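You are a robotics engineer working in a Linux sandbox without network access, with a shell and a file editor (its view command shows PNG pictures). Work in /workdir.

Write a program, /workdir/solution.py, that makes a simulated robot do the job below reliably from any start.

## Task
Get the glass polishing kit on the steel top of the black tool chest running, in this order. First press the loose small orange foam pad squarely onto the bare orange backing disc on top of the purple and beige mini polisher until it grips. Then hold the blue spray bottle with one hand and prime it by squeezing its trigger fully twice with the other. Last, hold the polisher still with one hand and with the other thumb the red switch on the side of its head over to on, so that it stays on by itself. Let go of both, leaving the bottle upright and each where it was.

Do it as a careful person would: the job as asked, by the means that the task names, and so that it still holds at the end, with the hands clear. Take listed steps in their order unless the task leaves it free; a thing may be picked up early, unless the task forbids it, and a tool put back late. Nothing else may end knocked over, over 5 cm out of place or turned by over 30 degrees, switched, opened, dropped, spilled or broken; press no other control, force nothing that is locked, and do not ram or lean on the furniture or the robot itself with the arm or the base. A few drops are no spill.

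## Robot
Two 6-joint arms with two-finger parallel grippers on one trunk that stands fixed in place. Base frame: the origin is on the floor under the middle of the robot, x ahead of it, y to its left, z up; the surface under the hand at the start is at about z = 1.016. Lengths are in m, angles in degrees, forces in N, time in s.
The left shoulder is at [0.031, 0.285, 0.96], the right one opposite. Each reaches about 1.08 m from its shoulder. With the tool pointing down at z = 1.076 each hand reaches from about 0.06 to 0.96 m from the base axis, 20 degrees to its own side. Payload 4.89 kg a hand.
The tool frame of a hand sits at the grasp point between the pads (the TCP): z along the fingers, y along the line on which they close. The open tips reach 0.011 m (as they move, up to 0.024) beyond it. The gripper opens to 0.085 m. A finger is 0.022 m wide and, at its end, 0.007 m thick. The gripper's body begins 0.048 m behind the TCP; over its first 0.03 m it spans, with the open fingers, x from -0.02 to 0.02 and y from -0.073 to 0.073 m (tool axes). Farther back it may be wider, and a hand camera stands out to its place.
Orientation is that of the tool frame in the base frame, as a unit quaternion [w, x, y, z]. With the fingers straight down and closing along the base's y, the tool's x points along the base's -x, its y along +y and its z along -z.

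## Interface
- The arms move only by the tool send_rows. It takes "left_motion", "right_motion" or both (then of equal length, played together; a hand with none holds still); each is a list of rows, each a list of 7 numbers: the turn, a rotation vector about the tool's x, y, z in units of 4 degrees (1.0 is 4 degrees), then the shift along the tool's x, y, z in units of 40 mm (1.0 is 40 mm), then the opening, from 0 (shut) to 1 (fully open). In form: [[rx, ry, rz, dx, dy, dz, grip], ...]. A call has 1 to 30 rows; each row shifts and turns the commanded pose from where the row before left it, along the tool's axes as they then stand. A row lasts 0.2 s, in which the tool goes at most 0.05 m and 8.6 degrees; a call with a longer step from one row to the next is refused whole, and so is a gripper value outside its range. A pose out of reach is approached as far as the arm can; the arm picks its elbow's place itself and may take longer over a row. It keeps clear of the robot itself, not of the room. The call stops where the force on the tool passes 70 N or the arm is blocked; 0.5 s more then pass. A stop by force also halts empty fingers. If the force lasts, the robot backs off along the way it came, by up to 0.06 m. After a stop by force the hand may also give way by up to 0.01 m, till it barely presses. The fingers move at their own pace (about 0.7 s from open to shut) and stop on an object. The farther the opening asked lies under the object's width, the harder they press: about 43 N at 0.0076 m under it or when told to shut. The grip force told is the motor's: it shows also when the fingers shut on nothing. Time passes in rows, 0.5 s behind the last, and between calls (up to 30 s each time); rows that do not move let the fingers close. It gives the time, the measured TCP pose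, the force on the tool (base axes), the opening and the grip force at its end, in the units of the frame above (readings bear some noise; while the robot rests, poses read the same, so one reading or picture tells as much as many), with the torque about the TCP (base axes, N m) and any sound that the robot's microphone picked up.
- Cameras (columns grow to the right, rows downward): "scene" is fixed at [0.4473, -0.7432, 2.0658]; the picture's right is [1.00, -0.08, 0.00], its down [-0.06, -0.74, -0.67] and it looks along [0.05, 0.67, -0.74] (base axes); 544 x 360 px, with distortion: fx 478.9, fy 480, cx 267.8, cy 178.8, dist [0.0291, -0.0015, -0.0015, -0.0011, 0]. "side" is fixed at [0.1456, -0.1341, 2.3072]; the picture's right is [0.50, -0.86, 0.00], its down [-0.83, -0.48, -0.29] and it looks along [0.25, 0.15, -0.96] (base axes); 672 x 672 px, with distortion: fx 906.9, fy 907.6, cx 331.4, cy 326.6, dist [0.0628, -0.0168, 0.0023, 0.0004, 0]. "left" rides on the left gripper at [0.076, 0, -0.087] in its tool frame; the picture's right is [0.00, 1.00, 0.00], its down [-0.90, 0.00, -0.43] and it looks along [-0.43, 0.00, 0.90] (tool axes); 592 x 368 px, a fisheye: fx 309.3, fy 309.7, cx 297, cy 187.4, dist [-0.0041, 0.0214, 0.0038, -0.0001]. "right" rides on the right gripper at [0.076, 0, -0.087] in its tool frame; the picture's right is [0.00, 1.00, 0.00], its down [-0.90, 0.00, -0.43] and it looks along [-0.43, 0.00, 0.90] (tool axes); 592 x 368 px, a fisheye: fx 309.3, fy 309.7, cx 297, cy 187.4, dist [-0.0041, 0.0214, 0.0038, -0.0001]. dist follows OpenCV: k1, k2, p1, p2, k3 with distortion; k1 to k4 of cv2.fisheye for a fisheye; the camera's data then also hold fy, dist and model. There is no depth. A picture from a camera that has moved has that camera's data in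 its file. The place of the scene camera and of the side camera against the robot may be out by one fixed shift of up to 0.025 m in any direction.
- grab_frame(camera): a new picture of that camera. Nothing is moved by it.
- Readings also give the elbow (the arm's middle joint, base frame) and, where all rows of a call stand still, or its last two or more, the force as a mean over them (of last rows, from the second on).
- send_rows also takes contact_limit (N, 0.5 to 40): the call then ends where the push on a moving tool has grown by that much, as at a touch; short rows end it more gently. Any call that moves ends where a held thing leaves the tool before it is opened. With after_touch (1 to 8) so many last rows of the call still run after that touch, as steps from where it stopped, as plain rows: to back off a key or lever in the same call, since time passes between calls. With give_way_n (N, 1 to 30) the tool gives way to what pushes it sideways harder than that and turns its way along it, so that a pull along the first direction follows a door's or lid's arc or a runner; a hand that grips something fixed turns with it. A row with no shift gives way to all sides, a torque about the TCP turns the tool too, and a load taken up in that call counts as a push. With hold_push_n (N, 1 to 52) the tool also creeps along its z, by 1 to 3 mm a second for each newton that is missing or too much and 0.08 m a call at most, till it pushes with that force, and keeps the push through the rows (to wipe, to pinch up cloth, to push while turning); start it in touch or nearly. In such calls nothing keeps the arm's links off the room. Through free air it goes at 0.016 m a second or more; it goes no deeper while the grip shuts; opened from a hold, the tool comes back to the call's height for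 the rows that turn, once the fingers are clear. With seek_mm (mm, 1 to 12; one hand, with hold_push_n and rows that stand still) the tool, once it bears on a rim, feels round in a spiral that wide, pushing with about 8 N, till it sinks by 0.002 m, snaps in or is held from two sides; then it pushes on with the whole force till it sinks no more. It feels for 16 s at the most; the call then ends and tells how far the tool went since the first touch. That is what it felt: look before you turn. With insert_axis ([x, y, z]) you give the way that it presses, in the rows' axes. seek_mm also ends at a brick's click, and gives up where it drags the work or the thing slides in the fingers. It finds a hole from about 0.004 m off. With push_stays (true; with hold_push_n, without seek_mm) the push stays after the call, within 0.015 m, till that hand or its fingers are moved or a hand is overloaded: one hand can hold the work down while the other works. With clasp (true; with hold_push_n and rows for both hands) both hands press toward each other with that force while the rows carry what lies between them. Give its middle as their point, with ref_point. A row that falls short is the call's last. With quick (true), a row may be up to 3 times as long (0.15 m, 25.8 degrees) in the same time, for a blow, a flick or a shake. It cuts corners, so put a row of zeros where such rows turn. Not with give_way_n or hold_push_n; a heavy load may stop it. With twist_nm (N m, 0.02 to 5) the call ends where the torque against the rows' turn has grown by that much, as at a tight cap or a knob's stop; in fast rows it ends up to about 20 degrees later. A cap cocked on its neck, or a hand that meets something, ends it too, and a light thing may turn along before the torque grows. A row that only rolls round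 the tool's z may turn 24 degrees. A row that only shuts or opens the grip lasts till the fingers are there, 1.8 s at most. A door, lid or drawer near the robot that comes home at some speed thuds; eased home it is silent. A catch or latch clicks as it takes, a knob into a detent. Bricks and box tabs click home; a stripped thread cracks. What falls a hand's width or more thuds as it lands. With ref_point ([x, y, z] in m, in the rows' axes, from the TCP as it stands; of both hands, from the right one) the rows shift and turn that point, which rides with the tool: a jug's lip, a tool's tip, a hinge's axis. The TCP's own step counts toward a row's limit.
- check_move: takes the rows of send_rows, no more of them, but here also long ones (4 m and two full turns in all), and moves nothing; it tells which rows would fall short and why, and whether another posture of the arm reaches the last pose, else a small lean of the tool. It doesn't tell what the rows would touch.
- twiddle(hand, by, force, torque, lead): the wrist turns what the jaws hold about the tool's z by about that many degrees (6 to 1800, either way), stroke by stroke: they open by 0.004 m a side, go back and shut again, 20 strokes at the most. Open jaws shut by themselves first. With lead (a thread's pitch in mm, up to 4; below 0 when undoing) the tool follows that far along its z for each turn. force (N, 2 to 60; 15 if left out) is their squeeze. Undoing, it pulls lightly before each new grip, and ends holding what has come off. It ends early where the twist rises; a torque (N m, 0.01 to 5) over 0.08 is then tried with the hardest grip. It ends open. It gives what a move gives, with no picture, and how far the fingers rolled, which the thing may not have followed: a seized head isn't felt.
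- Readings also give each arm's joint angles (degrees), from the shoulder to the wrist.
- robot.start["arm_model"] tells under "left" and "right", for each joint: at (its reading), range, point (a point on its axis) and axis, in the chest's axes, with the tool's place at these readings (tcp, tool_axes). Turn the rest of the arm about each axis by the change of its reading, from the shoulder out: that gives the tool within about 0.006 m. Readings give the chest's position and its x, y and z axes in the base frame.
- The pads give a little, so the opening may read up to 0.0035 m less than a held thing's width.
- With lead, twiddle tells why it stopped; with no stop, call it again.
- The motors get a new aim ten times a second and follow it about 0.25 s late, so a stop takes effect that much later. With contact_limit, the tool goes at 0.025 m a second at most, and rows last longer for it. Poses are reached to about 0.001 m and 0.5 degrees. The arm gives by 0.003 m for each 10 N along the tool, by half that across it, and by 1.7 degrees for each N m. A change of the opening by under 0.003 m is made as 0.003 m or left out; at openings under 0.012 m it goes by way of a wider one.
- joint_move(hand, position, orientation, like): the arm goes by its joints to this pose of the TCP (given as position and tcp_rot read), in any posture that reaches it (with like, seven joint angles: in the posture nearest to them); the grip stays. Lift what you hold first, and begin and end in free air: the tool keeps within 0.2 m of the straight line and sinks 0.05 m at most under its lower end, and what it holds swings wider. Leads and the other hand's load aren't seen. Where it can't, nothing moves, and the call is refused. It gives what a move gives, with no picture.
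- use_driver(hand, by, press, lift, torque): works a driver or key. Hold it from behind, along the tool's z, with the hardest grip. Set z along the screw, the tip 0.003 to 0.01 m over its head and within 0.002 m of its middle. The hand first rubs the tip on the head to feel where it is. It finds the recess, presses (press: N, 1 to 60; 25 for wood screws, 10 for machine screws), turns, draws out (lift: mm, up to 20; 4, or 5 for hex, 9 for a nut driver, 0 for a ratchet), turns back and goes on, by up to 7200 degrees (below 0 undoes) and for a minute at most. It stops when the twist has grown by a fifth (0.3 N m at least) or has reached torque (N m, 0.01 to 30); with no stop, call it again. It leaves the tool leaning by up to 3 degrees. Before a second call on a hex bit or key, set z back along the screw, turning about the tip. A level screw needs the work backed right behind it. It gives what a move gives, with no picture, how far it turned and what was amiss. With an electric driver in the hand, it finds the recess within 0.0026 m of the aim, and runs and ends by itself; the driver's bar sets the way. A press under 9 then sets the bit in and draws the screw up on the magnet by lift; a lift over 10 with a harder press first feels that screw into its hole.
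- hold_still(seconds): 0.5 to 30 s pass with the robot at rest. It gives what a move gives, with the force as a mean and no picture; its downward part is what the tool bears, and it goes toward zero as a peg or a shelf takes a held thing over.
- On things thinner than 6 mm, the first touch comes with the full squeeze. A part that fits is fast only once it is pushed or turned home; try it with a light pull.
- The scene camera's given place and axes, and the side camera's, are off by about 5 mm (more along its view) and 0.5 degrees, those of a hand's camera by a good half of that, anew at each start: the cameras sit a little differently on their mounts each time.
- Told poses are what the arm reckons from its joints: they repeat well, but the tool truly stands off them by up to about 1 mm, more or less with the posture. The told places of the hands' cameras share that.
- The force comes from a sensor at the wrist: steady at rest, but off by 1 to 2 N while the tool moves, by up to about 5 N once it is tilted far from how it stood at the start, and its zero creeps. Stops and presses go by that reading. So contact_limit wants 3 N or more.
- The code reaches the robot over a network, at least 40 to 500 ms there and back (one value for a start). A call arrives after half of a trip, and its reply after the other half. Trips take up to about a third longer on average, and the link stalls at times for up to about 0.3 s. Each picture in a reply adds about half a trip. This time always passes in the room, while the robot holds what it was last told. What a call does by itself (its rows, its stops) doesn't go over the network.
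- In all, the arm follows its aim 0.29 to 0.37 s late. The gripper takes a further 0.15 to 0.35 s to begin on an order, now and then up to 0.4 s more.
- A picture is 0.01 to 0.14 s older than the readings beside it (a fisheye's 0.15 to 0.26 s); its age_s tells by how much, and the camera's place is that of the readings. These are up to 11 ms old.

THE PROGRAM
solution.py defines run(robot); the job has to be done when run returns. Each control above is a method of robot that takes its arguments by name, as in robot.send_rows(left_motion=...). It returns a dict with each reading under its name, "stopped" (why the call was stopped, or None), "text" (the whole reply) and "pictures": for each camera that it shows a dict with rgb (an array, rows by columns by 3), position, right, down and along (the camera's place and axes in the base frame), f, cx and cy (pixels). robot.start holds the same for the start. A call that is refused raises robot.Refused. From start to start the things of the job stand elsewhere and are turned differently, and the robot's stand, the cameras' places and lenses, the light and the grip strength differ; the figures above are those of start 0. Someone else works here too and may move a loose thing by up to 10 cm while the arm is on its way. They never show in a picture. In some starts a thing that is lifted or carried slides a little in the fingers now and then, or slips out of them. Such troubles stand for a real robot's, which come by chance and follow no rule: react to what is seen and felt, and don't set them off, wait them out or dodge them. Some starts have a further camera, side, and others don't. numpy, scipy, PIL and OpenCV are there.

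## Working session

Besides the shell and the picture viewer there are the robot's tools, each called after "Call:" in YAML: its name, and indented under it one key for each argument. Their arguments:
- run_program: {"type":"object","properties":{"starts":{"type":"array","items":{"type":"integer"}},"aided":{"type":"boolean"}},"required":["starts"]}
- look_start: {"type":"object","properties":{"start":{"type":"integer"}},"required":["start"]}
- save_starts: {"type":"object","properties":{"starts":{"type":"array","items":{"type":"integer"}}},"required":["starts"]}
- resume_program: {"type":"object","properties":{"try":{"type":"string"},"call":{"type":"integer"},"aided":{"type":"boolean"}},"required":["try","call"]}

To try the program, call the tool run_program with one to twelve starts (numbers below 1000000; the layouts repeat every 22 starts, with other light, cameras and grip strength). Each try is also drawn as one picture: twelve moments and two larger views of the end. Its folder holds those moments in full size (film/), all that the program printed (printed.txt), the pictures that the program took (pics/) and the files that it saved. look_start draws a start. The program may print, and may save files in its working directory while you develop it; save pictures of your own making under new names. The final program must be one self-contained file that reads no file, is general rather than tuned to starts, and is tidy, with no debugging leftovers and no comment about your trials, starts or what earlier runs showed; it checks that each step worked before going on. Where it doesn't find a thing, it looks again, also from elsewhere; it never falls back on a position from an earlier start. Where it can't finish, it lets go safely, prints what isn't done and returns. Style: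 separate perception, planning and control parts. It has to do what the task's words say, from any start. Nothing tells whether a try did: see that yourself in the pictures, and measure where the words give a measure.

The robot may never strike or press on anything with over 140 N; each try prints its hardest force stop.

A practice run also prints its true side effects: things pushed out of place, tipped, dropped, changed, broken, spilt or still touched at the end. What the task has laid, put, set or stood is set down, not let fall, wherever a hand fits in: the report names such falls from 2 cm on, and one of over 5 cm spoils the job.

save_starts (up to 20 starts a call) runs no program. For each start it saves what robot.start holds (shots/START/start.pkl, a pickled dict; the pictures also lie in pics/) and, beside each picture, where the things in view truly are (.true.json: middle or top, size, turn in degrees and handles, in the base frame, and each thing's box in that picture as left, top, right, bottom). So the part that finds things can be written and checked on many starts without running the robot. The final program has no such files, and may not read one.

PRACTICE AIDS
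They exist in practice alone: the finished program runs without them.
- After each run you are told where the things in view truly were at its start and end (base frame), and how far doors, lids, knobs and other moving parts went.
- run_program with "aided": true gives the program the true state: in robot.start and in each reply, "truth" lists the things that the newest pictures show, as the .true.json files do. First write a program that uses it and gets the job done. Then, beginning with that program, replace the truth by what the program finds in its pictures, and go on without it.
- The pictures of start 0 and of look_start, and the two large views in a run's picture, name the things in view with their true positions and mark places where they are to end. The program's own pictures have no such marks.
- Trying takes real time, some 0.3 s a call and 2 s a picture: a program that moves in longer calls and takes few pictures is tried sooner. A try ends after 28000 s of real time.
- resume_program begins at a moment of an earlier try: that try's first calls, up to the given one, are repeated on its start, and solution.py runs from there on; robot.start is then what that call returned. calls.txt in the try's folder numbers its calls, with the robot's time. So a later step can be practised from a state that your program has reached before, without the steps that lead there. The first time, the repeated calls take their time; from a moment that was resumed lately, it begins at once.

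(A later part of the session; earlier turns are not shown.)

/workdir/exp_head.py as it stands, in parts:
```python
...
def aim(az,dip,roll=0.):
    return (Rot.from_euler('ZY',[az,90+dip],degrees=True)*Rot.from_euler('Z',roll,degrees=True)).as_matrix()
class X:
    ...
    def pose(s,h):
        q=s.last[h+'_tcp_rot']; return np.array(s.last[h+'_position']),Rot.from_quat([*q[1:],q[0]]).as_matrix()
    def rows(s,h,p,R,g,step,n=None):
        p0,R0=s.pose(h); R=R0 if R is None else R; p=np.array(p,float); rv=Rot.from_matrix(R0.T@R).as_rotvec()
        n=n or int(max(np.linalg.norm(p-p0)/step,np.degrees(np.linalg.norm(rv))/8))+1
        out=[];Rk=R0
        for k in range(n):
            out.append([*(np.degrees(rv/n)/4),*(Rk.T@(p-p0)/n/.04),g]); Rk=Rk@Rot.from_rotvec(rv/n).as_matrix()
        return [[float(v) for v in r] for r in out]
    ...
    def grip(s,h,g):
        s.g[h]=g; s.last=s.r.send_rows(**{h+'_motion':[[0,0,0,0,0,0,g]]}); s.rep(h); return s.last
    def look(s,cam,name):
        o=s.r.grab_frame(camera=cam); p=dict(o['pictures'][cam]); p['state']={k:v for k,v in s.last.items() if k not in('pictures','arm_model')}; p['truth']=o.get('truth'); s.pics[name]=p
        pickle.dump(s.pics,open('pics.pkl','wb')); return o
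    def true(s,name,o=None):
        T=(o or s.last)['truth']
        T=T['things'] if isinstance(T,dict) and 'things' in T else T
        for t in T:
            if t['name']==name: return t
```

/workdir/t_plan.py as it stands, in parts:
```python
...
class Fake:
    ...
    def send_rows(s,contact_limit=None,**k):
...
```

```bash
cd /workdir && cat exp_head.py > solution.py && cat >> solution.py <<'E'

def run(robot):
    x=X(robot)
    print(x.pose('right'))
    x.look('right','a')
    x.grip('right',0.058/0.085)
    for k in range(8):
        x.grip('right',0.058/0.085)
        if k in(0,3,6): x.look('right','b%d'%k)
    x.look('scene','s')
E
```

```text
(no output)
```

Call:
resume_program:
  try: "013_start22002"
  call: 15

```text
start 22002: the program ran to its end; ended at 42 s after 14 calls; force stops 0; side effects: small pad is still touched; picture: runs/014_start22002/film.png
truly, at the start (base frame, m): mini polisher backing plate middle [0.65, -0.02, 1.108], turned to 0.0 degrees (shut 0.0, open 360.0); glass cleaner spray bottle middle [0.552, 0.28, 1.128], turned 105.0 degrees; spray trigger middle [0.561, 0.246, 1.192], turned to -0.0 degrees (shut 0.0, open 18.0); mini polisher middle [0.65, 0.08, 1.058], turned -90.0 degrees; mini polisher switch middle [0.609, -0.02, 1.046], turned to -7.0 degrees (shut -7.0, open 7.0); chest key middle [0.52, -0.209, 1.02], turned -90.0 degrees; pack charge button middle [0.638, 0.201, 1.12], slid to -0.0 (shut 0.0, open 0.003); battery pack two middle [0.65, 0.171, 1.088], turned -90.0 degrees; chest lock knob middle [0.429, 0.015, 0.947], turned to 0.0 degrees (shut 0.0, open 90.0); mini polisher speed dial middle [0.65, 0.241, 1.038], turned to 0.0 degrees (shut 0.0, open 135.0); small cutting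 pad middle [0.81, -0.15, 1.027], turned -90.0 degrees
truly, at the end (base frame, m): mini polisher backing plate middle [0.65, -0.02, 1.108], turned to 0.0 degrees (shut 0.0, open 360.0); glass cleaner spray bottle middle [0.552, 0.28, 1.128], turned 105.0 degrees; spray trigger middle [0.561, 0.246, 1.192], turned to -0.0 degrees (shut 0.0, open 18.0); mini polisher middle [0.65, 0.08, 1.058], turned -90.0 degrees; mini polisher switch middle [0.609, -0.02, 1.046], turned to -7.0 degrees (shut -7.0, open 7.0); small cutting pad middle [0.811, -0.151, 1.027], turned -90.0 degrees; tin cap middle [1.0, -0.321, 1.048], turned -90.0 degrees; trim balm tin middle [1.0, -0.321, 1.033], turned -90.0 degrees; tablet power key middle [0.918, 0.101, 1.028], slid to -0.0 (shut 0.0, open 0.003); chest key middle [0.52, -0.209, 1.02], turned -90.0 degrees; wide top chest drawer middle [0.652, 0.012, 0.816], slid to 0.0 (shut 0.0, open 0.464); battery pack two middle [0.65, 0.171, 1.088], turned -90.0 degrees; pack charge button middle [0.638, 0.201, 1.12], slid to -0.0 (shut 0.0, open 0.003); tablet with keyboard middle [0.903, 0.227, 1.02], turned -93.0 degrees; mini polisher speed dial middle [0.65, 0.241, 1.038], turned to 0.0 degrees (shut 0.0, open 135.0); chest lock knob middle [0.429, 0.015, 0.947], turned to 0.0 degrees (shut 0.0, open 90.0)
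truly, parts that move: mini polisher backing plate turns from 0 (shut) to 360 (open) degrees: 0 at the start, 0 to 0 on the way, 0 at the end; spray trigger turns from 0 (shut) to 18 (open) degrees: -0 at the start, -0 to -0 on the way, -0 at the end; mini polisher switch turns from -7 (shut) to 7 (open) degrees: -7 at the start, -7 to -7 on the way, -7 at the end; pack charge button slides from 0 (shut) to 3 (open) mm: -0 at the start, -0 to -0 on the way, -0 at the end; chest lock knob turns from 0 (shut) to 90 (open) degrees: 0 at the start, 0 to 0 on the way, 0 at the end; mini polisher speed dial turns from 0 (shut) to 135 (open) degrees: 0 at the start, 0 to 0 on the way, 0 at the end; tablet power key slides from 0 (shut) to 3 (open) mm: -0 at the start, -0 to -0 on the way, -0 at the end; wide top chest drawer slides from 0 (shut) to 464 (open) mm: 0 at the start, 0 to 0 on the way, 0 at the end
(array([ 0.8095, -0.1514,  1.0393]), array([[-0.9784, -0.0024,  0.2068],
       [-0.0016,  1.    ,  0.0042],
       [-0.2068,  0.0038, -0.9784]]))
t30.0 right [ 0.8088 -0.1516  1.0427] err None None F [0.3, 0.9, 2.4] T [-0.1, 0.07, -0.02] w 0.0584 0.0 stop None pics [] {}
t31.7 right [ 0.8093 -0.1515  1.0399] err None None F [0.2, 0.2, 1.2] T [0.04, 0.02, 0.01] w 0.06 6.1 stop None pics [] {}
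t33.3 right [ 0.8093 -0.1515  1.0399] err None None F [0.1, 0.3, 1.6] T [0.01, 0.04, 0.01] w 0.06 6.2 stop None pics [] {}
t34.5 right [ 0.8093 -0.1516  1.0399] err None None F [-0.1, 0.4, 1.5] T [-0.01, 0.0, 0.01] w 0.06 6.7 stop None pics [] {}
t35.6 right [ 0.8093 -0.1516  1.0399] err None None F [0.1, 0.0, 1.6] T [0.04, 0.03, 0.02] w 0.06 6.3 stop None pics [] {}
t37.2 right [ 0.8093 -0.1516  1.0399] err None None F [0.2, 0.1, 1.6] T [0.03, 0.04, 0.01] w 0.06 5.8 stop None pics [] {}
t38.4 right [ 0.8093 -0.1516  1.0399] err None None F [0.2, -0.1, 1.6] T [0.04, 0.03, 0.02] w 0.06 6.1 stop None pics [] {}
t39.5 right [ 0.8093 -0.1516  1.0399] err None None F [0.1, 0.1, 1.4] T [0.02, 0.02, 0.02] w 0.06 5.7 stop None pics [] {}
t41.1 right [ 0.8093 -0.1516  1.0399] err None None F [0.3, 0.2, 1.7] T [0.01, 0.05, 0.0] w 0.06 6.3 stop None pics [] {}
```

```bash
cd /workdir && ls runs/014_start22002/pics; python3 - <<'E'
import pickle,cv2,numpy as np
d=pickle.load(open('/workdir/runs/014_start22002/pics.pkl','rb'))
ims=[d[k]['rgb'][:,:,::-1] for k in('a','b0','b3','b6')]
cv2.imwrite('/workdir/v/g.png',np.vstack([np.hstack(ims[:2]),np.hstack(ims[2:])]))
E
```

```text
021_right.json
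021_right.png
024_right.json
024_right.png
029_right.json
029_right.png
034_right.json
034_right.png
036_scene.json
036_scene.png
```

View /workdir/v/g.png

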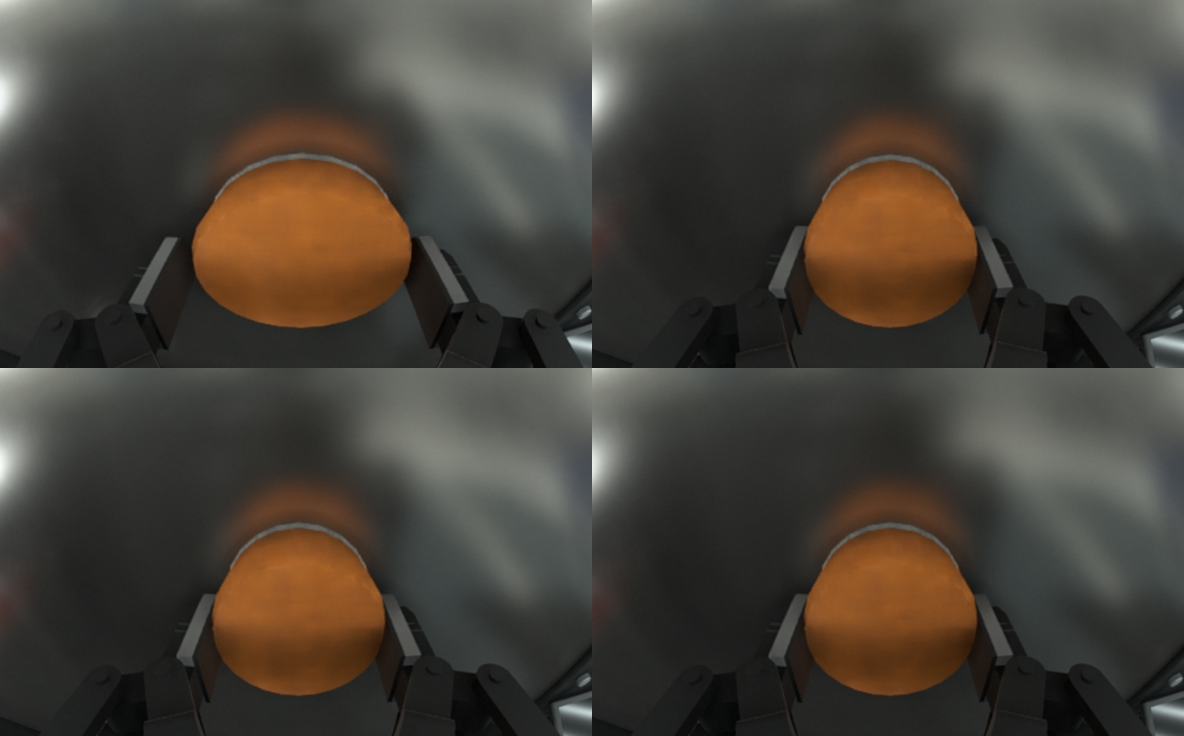

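```bash
cd /workdir && cat exp_head.py > solution.py && cat >> solution.py <<'E'

def run(robot):
    x=X(robot); p,R=x.pose('right')
    def rd(tag,L):
        print(' ',tag,'t%.1f'%L['time_s'],'z%.4f'%L['right_position'][2],'F',L['right_force'],'w',L['right_width'],'g',L['right_finger_force'],(L['stopped'] or '')[:70],'thud' if 'thud' in L['text'] else '')
        x.last=L
    def send(rows): return robot.send_rows(right_motion=[[float(v) for v in r] for r in rows])
    up=R.T@np.array([0,0,1.])
    for rep in range(3):
      for name,ws in (('direct58',[.058]),('direct66',[.066]),('ramp58',[.080,.076,.072,.068,.064,.061,.058,.058]),('direct52',[.052])):
        print(name); g=ws[-1]/.085
        rd('close',send([[0,0,0,0,0,0,w/.085] for w in ws]))
        for k in range(2): rd('hold',robot.hold_still(seconds=0.5))
        rd('lift',send([[0,0,0,*(up*.25),g]]+[[0,0,0,0,0,0,g]]*2))
        rd('hold',robot.hold_still(seconds=0.5))
        rd('down',send(x.rows('right',p+[0,0,.003],R,g,.01)+[[0,0,0,0,0,0,g]]*2))
        x.last=send([[0,0,0,0,0,0,1]])
        x.last=send(x.rows('right',p,R,1,.01)+[[0,0,0,0,0,0,1]]*2)
E
```

```text
(no output)
```

Call:
resume_program:
  try: "013_start22002"
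  call: 15

```text
start 22002: the program ran to its end; ended at 182 s after 96 calls; force stops 0; side effects: none; picture: runs/015_start22002/film.png
truly, at the start (base frame, m): mini polisher backing plate middle [0.65, -0.02, 1.108], turned to 0.0 degrees (shut 0.0, open 360.0); glass cleaner spray bottle middle [0.552, 0.28, 1.128], turned 105.0 degrees; spray trigger middle [0.561, 0.246, 1.192], turned to -0.0 degrees (shut 0.0, open 18.0); mini polisher middle [0.65, 0.08, 1.058], turned -90.0 degrees; mini polisher switch middle [0.609, -0.02, 1.046], turned to -7.0 degrees (shut -7.0, open 7.0); chest key middle [0.52, -0.209, 1.02], turned -90.0 degrees; pack charge button middle [0.638, 0.201, 1.12], slid to -0.0 (shut 0.0, open 0.003); battery pack two middle [0.65, 0.171, 1.088], turned -90.0 degrees; chest lock knob middle [0.429, 0.015, 0.947], turned to 0.0 degrees (shut 0.0, open 90.0); mini polisher speed dial middle [0.65, 0.241, 1.038], turned to 0.0 degrees (shut 0.0, open 135.0); small cutting pad middle [0.81, -0.15, 1.027], turned -90.0 degrees
truly, at the end (base frame, m): mini polisher backing plate middle [0.65, -0.02, 1.108], turned to 0.0 degrees (shut 0.0, open 360.0); glass cleaner spray bottle middle [0.552, 0.28, 1.128], turned 105.0 degrees; spray trigger middle [0.561, 0.246, 1.192], turned to -0.0 degrees (shut 0.0, open 18.0); mini polisher middle [0.65, 0.08, 1.058], turned -90.0 degrees; mini polisher switch middle [0.609, -0.02, 1.046], turned to -7.0 degrees (shut -7.0, open 7.0); small cutting pad middle [0.818, -0.151, 1.027], turned -102.0 degrees; tin cap middle [1.0, -0.321, 1.048], turned -90.0 degrees; tablet power key middle [0.918, 0.101, 1.028], slid to -0.0 (shut 0.0, open 0.003); chest key middle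 [0.52, -0.209, 1.02], turned -90.0 degrees; wide top chest drawer middle [0.652, 0.012, 0.816], slid to 0.0 (shut 0.0, open 0.464); battery pack two middle [0.65, 0.171, 1.088], turned -90.0 degrees; pack charge button middle [0.638, 0.201, 1.12], slid to -0.0 (shut 0.0, open 0.003); tablet with keyboard middle [0.903, 0.227, 1.02], turned -93.0 degrees; chest lock knob middle [0.429, 0.015, 0.947], turned to 0.0 degrees (shut 0.0, open 90.0); tablet screen middle [0.995, 0.222, 1.126], turned to 110.0 degrees (shut 0.0, open 115.0)
truly, parts that move: mini polisher backing plate turns from 0 (shut) to 360 (open) degrees: 0 at the start, 0 to 0 on the way, 0 at the end; spray trigger turns from 0 (shut) to 18 (open) degrees: -0 at the start, -0 to -0 on the way, -0 at the end; mini polisher switch turns from -7 (shut) to 7 (open) degrees: -7 at the start, -7 to -7 on the way, -7 at the end; pack charge button slides from 0 (shut) to 3 (open) mm: -0 at the start, -0 to -0 on the way, -0 at the end; chest lock knob turns from 0 (shut) to 90 (open) degrees: 0 at the start, 0 to 0 on the way, 0 at the end; mini polisher speed dial turns from 0 (shut) to 135 (open) degrees: 0 at the start, 0 to 0 on the way, 0 at the end; tablet power key slides from 0 (shut) to 3 (open) mm: -0 at the start, -0 to -0 on the way, -0 at the end; wide top chest drawer slides from 0 (shut) to 464 (open) mm: 0 at the start, 0 to 0 on the way, 0 at the end
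5.0  
direct66
  close t93.4 z1.0395 F [-0.9, -0.2, 2.5] w 0.0605 g 14.1  
  hold t94.7 z1.0383 F [0.7, 0.0, 0.3] w 0.0672 g 3.0  
  hold t96.0 z1.0383 F [0.2, 0.3, 0.1] w 0.0672 g 2.0  
  lift t97.5 z1.0490 F [-0.2, 0.3, -0.2] w 0.0672 g 2.2  
  hold t98.8 z1.0490 F [0.1, 0.3, -0.2] w 0.0672 g 2.3  
  down t100.4 z1.0422 F [-0.1, 0.3, 0.2] w 0.0672 g 2.2  
ramp58
  close t107.9 z1.0397 F [-0.1, -0.1, 1.8] w 0.0531 g 17.9  
  hold t109.2 z1.0385 F [0.5, 0.2, 0.0] w 0.0595 g 5.6  
  hold t110.5 z1.0386 F [0.2, 0.2, -0.1] w 0.0595 g 5.7  
  lift t112.0 z1.0492 F [0.0, 0.3, -0.3] w 0.0595 g 6.0  
  hold t113.4 z1.0492 F [-0.1, 0.1, 0.1] w 0.0595 g 5.8  
  down t114.9 z1.0422 F [0.5, 0.2, 0.3] w 0.0595 g 5.4  
direct52
  close t120.6 z1.0417 F [0.4, 0.2, 4.0] w 0.0552 g 8.0  
  hold t121.9 z1.0417 F [-0.2, 0.5, 4.4] w 0.0544 g 10.9  
  hold t123.2 z1.0417 F [-0.2, 0.1, 4.2] w 0.0544 g 11.0  
  lift t124.8 z1.0491 F [-0.1, 0.0, -0.5] w 0.0544 g 10.4  
  hold t126.1 z1.0491 F [-0.2, -0.2, -0.2] w 0.0544 g 10.5  
  down t127.6 z1.0432 F [0.1, 0.0, 0.1] w 0.0544 g 10.2  
direct58
  close t133.1 z1.0409 F [0.0, 0.9, 3.4] w 0.0592 g 8.9  
  hold t134.4 z1.0391 F [0.1, 0.5, 1.0] w 0.0589 g 5.7  
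  hold t135.7 z1.0391 F [0.1, 0.4, 1.0] w 0.0592 g 5.5  
  lift t137.2 z1.0484 F [0.2, 0.6, -0.1] w 0.0589 g 5.2  
  hold t138.5 z1.0484 F [0.2, 0.5, -0.2] w 0.0589 g 5.6  
  down t140.1 z1.0427 F [0.4, 0.0, 0.4] w 0.0589 g 5.1  
direct66
  close t144.9 z1.0402 F [0.8, 0.3, 2.6] w 0.0656 g 2.7  
  hold t146.2 z1.0402 F [0.4, 0.3, 3.4] w 0.0656 g 3.2  
  hold t147.5 z1.0402 F [0.6, 0.5, 3.0] w 0.0656 g 3.2  
  lift t149.0 z1.0490 F [0.3, 0.4, -0.2] w 0.0656 g 3.0  
  hold t150.3 z1.0490 F [0.6, 0.4, -0.2] w 0.0656 g 2.2  
  down t151.9 z1.0430 F [0.1, 0.6, -0.2] w 0.0656 g 2.1  
ramp58
  close t159.1 z1.0392 F [0.1, 0.1, 1.8] w 0.0579 g 6.7  
  hold t160.4 z1.0392 F [-0.1, 0.2, 1.9] w 0.0579 g 6.2  
  hold t161.7 z1.0392 F [0.1, 0.3, 2.0] w 0.0579 g 6.5  
  lift t163.2 z1.0493 F [0.5, 0.4, 0.1] w 0.0576 g 5.9  
  hold t164.5 z1.0492 F [0.6, 0.5, -0.1] w 0.0576 g 6.4  
  down t166.1 z1.0419 F [0.5, -0.1, 0.3] w 0.0576 g 5.8  
direct52
  close t171.6 z1.0416 F [0.7, 0.3, 4.8] w 0.0552 g 8.1  
  hold t172.9 z1.0417 F [0.6, -0.1, 4.6] w 0.0541 g 10.5  
  hold t174.2 z1.0417 F [0.6, 0.3, 4.4] w 0.0541 g 10.6  
  lift t175.8 z1.0500 F [0.3, 0.3, -0.4] w 0.0541 g 9.8  
  hold t177.1 z1.0499 F [0.3, 0.2, -0.2] w 0.0541 g 9.6  
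  down t178.6 z1.0417 F [-0.1, 0.4, 0.3] w 0.0541 g 8.8
```

```bash
cd /workdir && cat runs/015_start22002/printed.txt | head -42
```

```text
direct58
  close t30.4 z1.0391 F [0.7, 0.6, -1.1] w 0.0608 g 17.5  
  hold t31.7 z1.0393 F [-0.3, 0.0, 1.5] w 0.0576 g 14.9  
  hold t33.0 z1.0401 F [-0.1, -0.4, 3.8] w 0.056 g 28.4  
  lift t34.6 z1.0488 F [0.4, 0.2, -0.3] w 0.0579 g 7.1  
  hold t35.9 z1.0488 F [0.4, 0.3, -0.2] w 0.0576 g 7.3  
  down t37.4 z1.0425 F [0.3, 0.3, 0.3] w 0.0579 g 7.4  
direct66
  close t42.4 z1.0410 F [-0.3, 0.6, 2.9] w 0.0672 g 3.2  
  hold t43.7 z1.0410 F [-0.1, 0.6, 3.3] w 0.0672 g 3.5  
  hold t45.0 z1.0410 F [-0.1, 0.7, 3.2] w 0.0672 g 3.0  
  lift t46.6 z1.0498 F [0.0, 0.5, 0.1] w 0.0672 g 2.3  
  hold t47.9 z1.0498 F [0.3, 0.5, 0.0] w 0.0672 g 2.5  
  down t49.4 z1.0421 F [-0.4, 0.8, 0.6] w 0.0672 g 2.7  
ramp58
  close t56.3 z1.0395 F [0.3, 0.6, 0.7] w 0.0589 g 7.0  
  hold t57.6 z1.0395 F [0.3, 0.9, 0.1] w 0.0589 g 6.9  
  hold t58.9 z1.0395 F [0.0, 0.9, 0.1] w 0.0589 g 6.4  
  lift t60.5 z1.0486 F [0.5, 0.1, -0.2] w 0.0589 g 7.0  
  hold t61.8 z1.0486 F [0.3, 0.2, -0.4] w 0.0589 g 6.9  
  down t63.3 z1.0432 F [0.4, 0.5, 0.5] w 0.0589 g 6.7  
direct52
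  close t68.1 z1.0412 F [-0.2, 0.7, 5.5] w 0.0552 g 10.4  
  hold t69.4 z1.0414 F [0.5, 0.5, 4.6] w 0.0547 g 11.0  
  hold t70.7 z1.0414 F [0.4, 0.4, 4.7] w 0.0547 g 11.4  
  lift t72.3 z1.0488 F [0.6, 0.3, 0.1] w 0.0544 g 10.5  
  hold t73.6 z1.0488 F [0.4, 0.2, -0.4] w 0.0544 g 10.6  
  down t75.1 z1.0421 F [0.5, 0.1, 0.3] w 0.0544 g 10.9  
direct58
  close t80.7 z1.0409 F [0.7, 0.2, 3.1] w 0.06 g 5.0  
  hold t82.0 z1.0408 F [0.5, 0.0, 2.9] w 0.06 g 6.0  
  hold t83.3 z1.0408 F [0.2, 0.0, 3.2] w 0.06 g 5.7  
  lift t84.9 z1.0493 F [0.1, 0.3, -0.3] w 0.06 g 5.6  
  hold t86.2 z1.0494 F [-0.1, 0.4, -0.4] w 0.06 g 5.4  
  down t87.7 z1.0429 F [0.3, 0.3, 0.4] w 0.06 g 5.0  
direct66
  close t93.4 z1.0395 F [-0.9, -0.2, 2.5] w 0.0605 g 14.1  
  hold t94.7 z1.0383 F [0.7, 0.0, 0.3] w 0.0672 g 3.0  
  hold t96.0 z1.0383 F [0.2, 0.3, 0.1] w 0.0672 g 2.0  
  lift t97.5 z1.0490 F [-0.2, 0.3, -0.2] w 0.0672 g 2.2  
  hold t98.8 z1.0490 F [0.1, 0.3, -0.2] w 0.0672 g 2.3  
  down t100.4 z1.0422 F [-0.1, 0.3, 0.2] w 0.0672 g 2.2  
```

```bash
cd /workdir && cat exp_head.py > solution.py && cat >> solution.py <<'E'

def run(robot):
    x=X(robot); x.rep=lambda *a:None
    def send(rows):
        x.last=robot.send_rows(right_motion=[[float(v) for v in r] for r in rows]); return x.last
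    def go(p,R,g): send(x.rows('right',p,R,g,.01)+[[0,0,0,0,0,0,g]]*2)
    for lean in (12,0):
      R=aim(0,90-lean)
      for dz in (0,-.003,.003,.006):
        for w in (.058,.050):
          t=x.true('small cutting pad',robot.grab_frame(camera='right')); c=np.array(t['middle']); c[2]=1.016
          p=c+[0,0,.0135+.011*np.sin(np.radians(lean))+dz]-.008*R[:,2]
          out=[]
          for rep in range(5):
            go(p,R,1); t0=x.last['time_s']
            A=send([[0,0,0,0,0,0,w/.085]]); B=robot.hold_still(seconds=0.5)
            out.append('%.1fs %.1f/%.0f %.1f/%.0f F%.0f'%(A['time_s']-t0,1e3*A['right_width'],A['right_finger_force'],1e3*B['right_width'],B['right_finger_force'],B['right_force'][2]))
            send([[0,0,0,0,0,0,1]])
          print(lean,dz,w,np.round(c[:2],3),' | '.join(out))
E
```

```text
(no output)
```

Call:
resume_program:
  try: "013_start22002"
  call: 15
  aided: true

```text
start 22002: the program crashed; ended at 28 s after 1 calls; force stops 0; side effects: none; picture: runs/016_start22002/film.png
truly, at the start (base frame, m): mini polisher backing plate middle [0.65, -0.02, 1.108], turned to 0.0 degrees (shut 0.0, open 360.0); glass cleaner spray bottle middle [0.552, 0.28, 1.128], turned 105.0 degrees; spray trigger middle [0.561, 0.246, 1.192], turned to -0.0 degrees (shut 0.0, open 18.0); mini polisher middle [0.65, 0.08, 1.058], turned -90.0 degrees; mini polisher switch middle [0.609, -0.02, 1.046], turned to -7.0 degrees (shut -7.0, open 7.0); chest key middle [0.52, -0.209, 1.02], turned -90.0 degrees; pack charge button middle [0.638, 0.201, 1.12], slid to -0.0 (shut 0.0, open 0.003); battery pack two middle [0.65, 0.171, 1.088], turned -90.0 degrees; chest lock knob middle [0.429, 0.015, 0.947], turned to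 0.0 degrees (shut 0.0, open 90.0); mini polisher speed dial middle [0.65, 0.241, 1.038], turned to 0.0 degrees (shut 0.0, open 135.0); small cutting pad middle [0.81, -0.15, 1.027], turned -90.0 degrees
truly, at the end (base frame, m): mini polisher backing plate middle [0.65, -0.02, 1.108], turned to 0.0 degrees (shut 0.0, open 360.0); glass cleaner spray bottle middle [0.552, 0.28, 1.128], turned 105.0 degrees; spray trigger middle [0.561, 0.246, 1.192], turned to -0.0 degrees (shut 0.0, open 18.0); mini polisher middle [0.65, 0.08, 1.058], turned -90.0 degrees; mini polisher switch middle [0.609, -0.02, 1.046], turned to -7.0 degrees (shut -7.0, open 7.0); small cutting pad middle [0.81, -0.15, 1.027], turned -90.0 degrees; tin cap middle [1.0, -0.321, 1.048], turned -90.0 degrees; tablet power key middle [0.918, 0.101, 1.028], slid to -0.0 (shut 0.0, open 0.003); chest key middle [0.52, -0.209, 1.02], turned -90.0 degrees; wide top chest drawer middle [0.652, 0.012, 0.816], slid to 0.0 (shut 0.0, open 0.464); battery pack two middle [0.65, 0.171, 1.088], turned -90.0 degrees; pack charge button middle [0.638, 0.201, 1.12], slid to -0.0 (shut 0.0, open 0.003); tablet with keyboard middle [0.903, 0.227, 1.02], turned -93.0 degrees; chest lock knob middle [0.429, 0.015, 0.947], turned to 0.0 degrees (shut 0.0, open 90.0); tablet screen middle [0.995, 0.222, 1.126], turned to 110.0 degrees (shut 0.0, open 115.0)
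truly, parts that move: mini polisher backing plate turns from 0 (shut) to 360 (open) degrees: 0 at the start, 0 to 0 on the way, 0 at the end; spray trigger turns from 0 (shut) to 18 (open) degrees: -0 at the start, -0 to -0 on the way, -0 at the end; mini polisher switch turns from -7 (shut) to 7 (open) degrees: -7 at the start, -7 to -7 on the way, -7 at the end; pack charge button slides from 0 (shut) to 3 (open) mm: -0 at the start, -0 to -0 on the way, -0 at the end; chest lock knob turns from 0 (shut) to 90 (open) degrees: 0 at the start, 0 to 0 on the way, 0 at the end; mini polisher speed dial turns from 0 (shut) to 135 (open) degrees: 0 at the start, 0 to 0 on the way, 0 at the end; tablet power key slides from 0 (shut) to 3 (open) mm: -0 at the start, -0 to -0 on the way, -0 at the end; wide top chest drawer slides from 0 (shut) to 464 (open) mm: 0 at the start, 0 to 0 on the way, 0 at the end
Traceback (most recent call last):
  File "solution.py", line 48, in run
    t=x.true('small cutting pad',robot.grab_frame(camera='right')); c=np.array(t['middle']); c[2]=1.016
                                                                               ~^^^^^^^^^^
KeyError: 'middle'
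```

```bash
cd /workdir && python3 - <<'E'
import json
d=json.load(open('shots/0/pics/000_scene.true.json')) if __import__('os').path.exists('shots/0/pics/000_scene.true.json') else None
print(str(d)[:900])
E
ls shots/0 shots/0/pics; grep -n "middle\|top" data.py | head
```

```text
{'time_s': 0.0, 'things': [{'name': 'mini polisher backing plate', 'centre': [0.6, -0.07, 1.108], 'moves': 'turns', 'axis': [0.0, 0.0, 1.0], 'pivot': [0.6, -0.07, 1.101], 'now': 0.0, 'shut_open': [0.0, 360.0], 'box': [293, 227, 323, 253]}, {'name': 'glass cleaner spray bottle', 'centre': [0.468, 0.251, 1.128], 'size': [0.085, 0.07, 0.224], 'yaw': 35.0, 'tilt': 0, 'foot_top_z': [1.016, 1.24], 'box': [235, 109, 262, 180]}, {'name': 'spray trigger', 'centre': [0.44, 0.231, 1.192], 'handles': [[0.437, 0.229, 1.182]], 'moves': 'turns', 'axis': [0.57, -0.82, 0.0], 'pivot': [0.446, 0.235, 1.216], 'now': -0.0, 'shut_open': [0.0, 18.0], 'box': [232, 128, 239, 143]}, {'name': 'mini polisher', 'centre': [0.6, 0.03, 1.058], 'size': [0.291, 0.076, 0.084], 'yaw': -90.0, 'tilt': 0, 'foot_top_z': [1.016, 1.1], 'handles': [[0.6, -0.008, 1.047]], 'box': [282, 182, 323, 275]}, {'name': 'mini polisher switc
shots/0:
pics
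start.pkl

shots/0/pics:
000_left.json
000_left.png
000_left.true.json
000_right.json
000_right.png
000_right.true.json
000_scene.json
000_scene.png
000_scene.true.json
000_side.json
000_side.png
000_side.true.json
```

```bash
cd /workdir && sed -i "s/t\['middle'\]/t['centre']/" solution.py
```

```text
(no output)
```

Call:
resume_program:
  try: "013_start22002"
  call: 15
  aided: true

```text
start 22002: the program ran to its end; ended at 611 s after 336 calls; force stops 0; side effects: none; picture: runs/017_start22002/film.png
truly, at the start (base frame, m): mini polisher backing plate middle [0.65, -0.02, 1.108], turned to 0.0 degrees (shut 0.0, open 360.0); glass cleaner spray bottle middle [0.552, 0.28, 1.128], turned 105.0 degrees; spray trigger middle [0.561, 0.246, 1.192], turned to -0.0 degrees (shut 0.0, open 18.0); mini polisher middle [0.65, 0.08, 1.058], turned -90.0 degrees; mini polisher switch middle [0.609, -0.02, 1.046], turned to -7.0 degrees (shut -7.0, open 7.0); chest key middle [0.52, -0.209, 1.02], turned -90.0 degrees; pack charge button middle [0.638, 0.201, 1.12], slid to -0.0 (shut 0.0, open 0.003); battery pack two middle [0.65, 0.171, 1.088], turned -90.0 degrees; chest lock knob middle [0.429, 0.015, 0.947], turned to 0.0 degrees (shut 0.0, open 90.0); mini polisher speed dial middle [0.65, 0.241, 1.038], turned to 0.0 degrees (shut 0.0, open 135.0); small cutting pad middle [0.81, -0.15, 1.027], turned -90.0 degrees
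truly, at the end (base frame, m): mini polisher backing plate middle [0.65, -0.02, 1.108], turned to 0.0 degrees (shut 0.0, open 360.0); glass cleaner spray bottle middle [0.552, 0.28, 1.128], turned 105.0 degrees; spray trigger middle [0.561, 0.246, 1.192], turned to -0.0 degrees (shut 0.0, open 18.0); mini polisher middle [0.65, 0.08, 1.058], turned -90.0 degrees; mini polisher switch middle [0.609, -0.02, 1.046], turned to -7.0 degrees (shut -7.0, open 7.0); small cutting pad middle [0.83, -0.155, 1.027], turned -77.0 degrees; tin cap middle [1.0, -0.321, 1.048], turned -90.0 degrees; trim balm tin middle [1.0, -0.321, 1.033], turned -90.0 degrees; tablet power key middle [0.918, 0.101, 1.028], slid to -0.0 (shut 0.0, open 0.003); chest key middle [0.52, -0.209, 1.02], turned -90.0 degrees; wide top chest drawer middle [0.652, 0.012, 0.816], slid to 0.0 (shut 0.0, open 0.464); pack charge button middle [0.638, 0.201, 1.12], slid to -0.0 (shut 0.0, open 0.003); battery pack two middle [0.65, 0.171, 1.088], turned -90.0 degrees; tablet with keyboard middle [0.903, 0.227, 1.02], turned -93.0 degrees; tablet screen middle [0.995, 0.222, 1.126], turned to 110.0 degrees (shut 0.0, open 115.0); chest lock knob middle [0.429, 0.015, 0.947], turned to 0.0 degrees (shut 0.0, open 90.0)
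truly, parts that move: mini polisher backing plate turns from 0 (shut) to 360 (open) degrees: 0 at the start, 0 to 0 on the way, 0 at the end; spray trigger turns from 0 (shut) to 18 (open) degrees: -0 at the start, -0 to -0 on the way, -0 at the end; mini polisher switch turns from -7 (shut) to 7 (open) degrees: -7 at the start, -7 to -7 on the way, -7 at the end; pack charge button slides from 0 (shut) to 3 (open) mm: -0 at the start, -0 to -0 on the way, -0 at the end; chest lock knob turns from 0 (shut) to 90 (open) degrees: 0 at the start, 0 to 0 on the way, 0 at the end; mini polisher speed dial turns from 0 (shut) to 135 (open) degrees: 0 at the start, 0 to 0 on the way, 0 at the end; tablet power key slides from 0 (shut) to 3 (open) mm: -0 at the start, -0 to -0 on the way, -0 at the end; wide top chest drawer slides from 0 (shut) to 464 (open) mm: 0 at the start, 0 to 0 on the way, 0 at the end
12 0 0.058 [ 0.81 -0.15] 2.4s 59.5/13 60.0/6 F0 | 2.1s 59.2/20 59.2/7 F1 | 2.9s 62.4/4 61.1/6 F0 | 2.8s 61.1/11 58.4/8 F2 | 2.3s 59.5/7 66.4/20 F-1
12 0 0.05 [ 0.813 -0.15 ] 1.6s 54.1/12 53.1/13 F4 | 2.3s 53.6/13 53.1/14 F6 | 2.6s 54.1/14 53.1/14 F8 | 2.5s 52.8/14 52.8/14 F5 | 2.4s 52.5/9 53.6/14 F6
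12 -0.003 0.058 [ 0.817 -0.15 ] 2.3s 59.2/7 59.2/7 F6 | 2.1s 60.0/10 60.0/9 F7 | 1.7s 55.2/25 60.5/6 F9 | 2.3s 60.0/9 60.0/9 F9 | 2.4s 59.5/6 60.0/6 F10
12 -0.003 0.05 [ 0.818 -0.15 ] 2.5s 53.1/14 53.6/14 F13 | 2.2s 52.8/12 52.8/12 F17 | 2.1s 56.3/17 53.1/14 F20 | 2.7s 54.1/18 54.1/18 F22 | 2.6s 54.1/19 54.1/19 F26
12 0.003 0.058 [ 0.824 -0.153] 1.8s 60.8/13 60.8/13 F17 | 1.9s 60.5/7 60.5/8 F7 | 2.7s 62.4/9 60.0/13 F0 | 2.5s 59.5/7 59.5/8 F6 | 2.4s 59.5/5 57.9/0 F0
12 0.003 0.05 [ 0.829 -0.154] 2.3s 52.5/11 53.1/14 F4 | 2.9s 53.6/13 53.1/14 F6 | 2.2s 52.8/10 53.1/12 F4 | 2.3s 52.0/10 52.8/12 F6 | 1.8s 53.6/11 52.8/13 F8
12 0.006 0.058 [ 0.833 -0.154] 1.7s 59.5/6 60.0/6 F4 | 2.7s 68.8/2 57.9/3 F3 | 2.8s 68.5/14 57.6/7 F4 | 2.7s 61.6/16 59.5/6 F1 | 1.5s 59.5/6 60.0/5 F4
12 0.006 0.05 [ 0.836 -0.154] 2.3s 53.1/11 52.5/12 F3 | 2.4s 52.8/7 52.8/12 F6 | 2.4s 52.0/10 52.8/13 F4 | 2.6s 52.0/14 52.8/12 F8 | 2.5s 52.8/13 52.8/12 F6
0 0 0.058 [ 0.84  -0.154] 1.7s 60.0/6 60.0/6 F4 | 3.0s 59.5/5 59.5/5 F2 | 2.5s 67.5/0 60.8/4 F0 | 1.5s 59.5/7 59.5/6 F4 | 2.8s 58.9/13 57.6/6 F0
0 0 0.05 [ 0.838 -0.154] 2.4s 53.6/12 52.5/12 F4 | 2.6s 52.8/12 52.8/12 F6 | 2.5s 52.5/10 52.5/11 F5 | 1.8s 53.6/11 52.8/12 F6 | 1.8s 53.6/11 52.5/13 F6
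0 -0.003 0.058 [ 0.836 -0.154] 2.1s 56.3/28 53.6/19 F10 | 2.6s 54.4/0 59.2/14 F10 | 2.8s 58.9/7 61.1/12 F10 | 2.1s 59.2/6 59.2/6 F14 | 2.6s 60.0/12 60.0/7 F17
0 -0.003 0.05 [ 0.833 -0.154] 2.3s 55.7/15 52.8/20 F19 | 2.3s 55.2/19 52.8/13 F22 | 2.4s 53.6/17 53.6/18 F27 | 1.7s 58.9/26 52.8/24 F31 | 1.7s 61.1/23 53.6/27 F35
0 0.003 0.058 [ 0.833 -0.155] 1.9s 58.9/12 57.6/6 F24 | 2.4s 58.9/7 58.9/6 F15 | 2.5s 63.2/9 57.6/10 F8 | 2.1s 57.9/21 58.9/5 F1 | 2.1s 60.0/0 58.9/6 F3
0 0.003 0.05 [ 0.834 -0.155] 2.4s 52.8/12 52.8/12 F4 | 2.3s 52.5/9 52.8/11 F4 | 2.3s 53.1/9 52.5/13 F4 | 2.6s 53.1/12 52.5/12 F5 | 2.5s 53.1/10 52.5/12 F5
0 0.006 0.058 [ 0.833 -0.155] 2.1s 56.8/26 59.2/14 F2 | 3.5s 58.4/7 58.4/7 F0 | 2.3s 60.5/0 59.5/5 F0 | 3.4s 58.9/12 58.9/11 F3 | 2.9s 61.6/12 59.5/6 F1
0 0.006 0.05 [ 0.832 -0.155] 2.3s 52.5/14 52.5/12 F5 | 2.5s 52.5/10 52.8/13 F6 | 2.6s 52.0/13 52.8/12 F7 | 2.6s 53.1/12 52.8/13 F6 | 2.4s 52.8/12 52.8/11 F5
```

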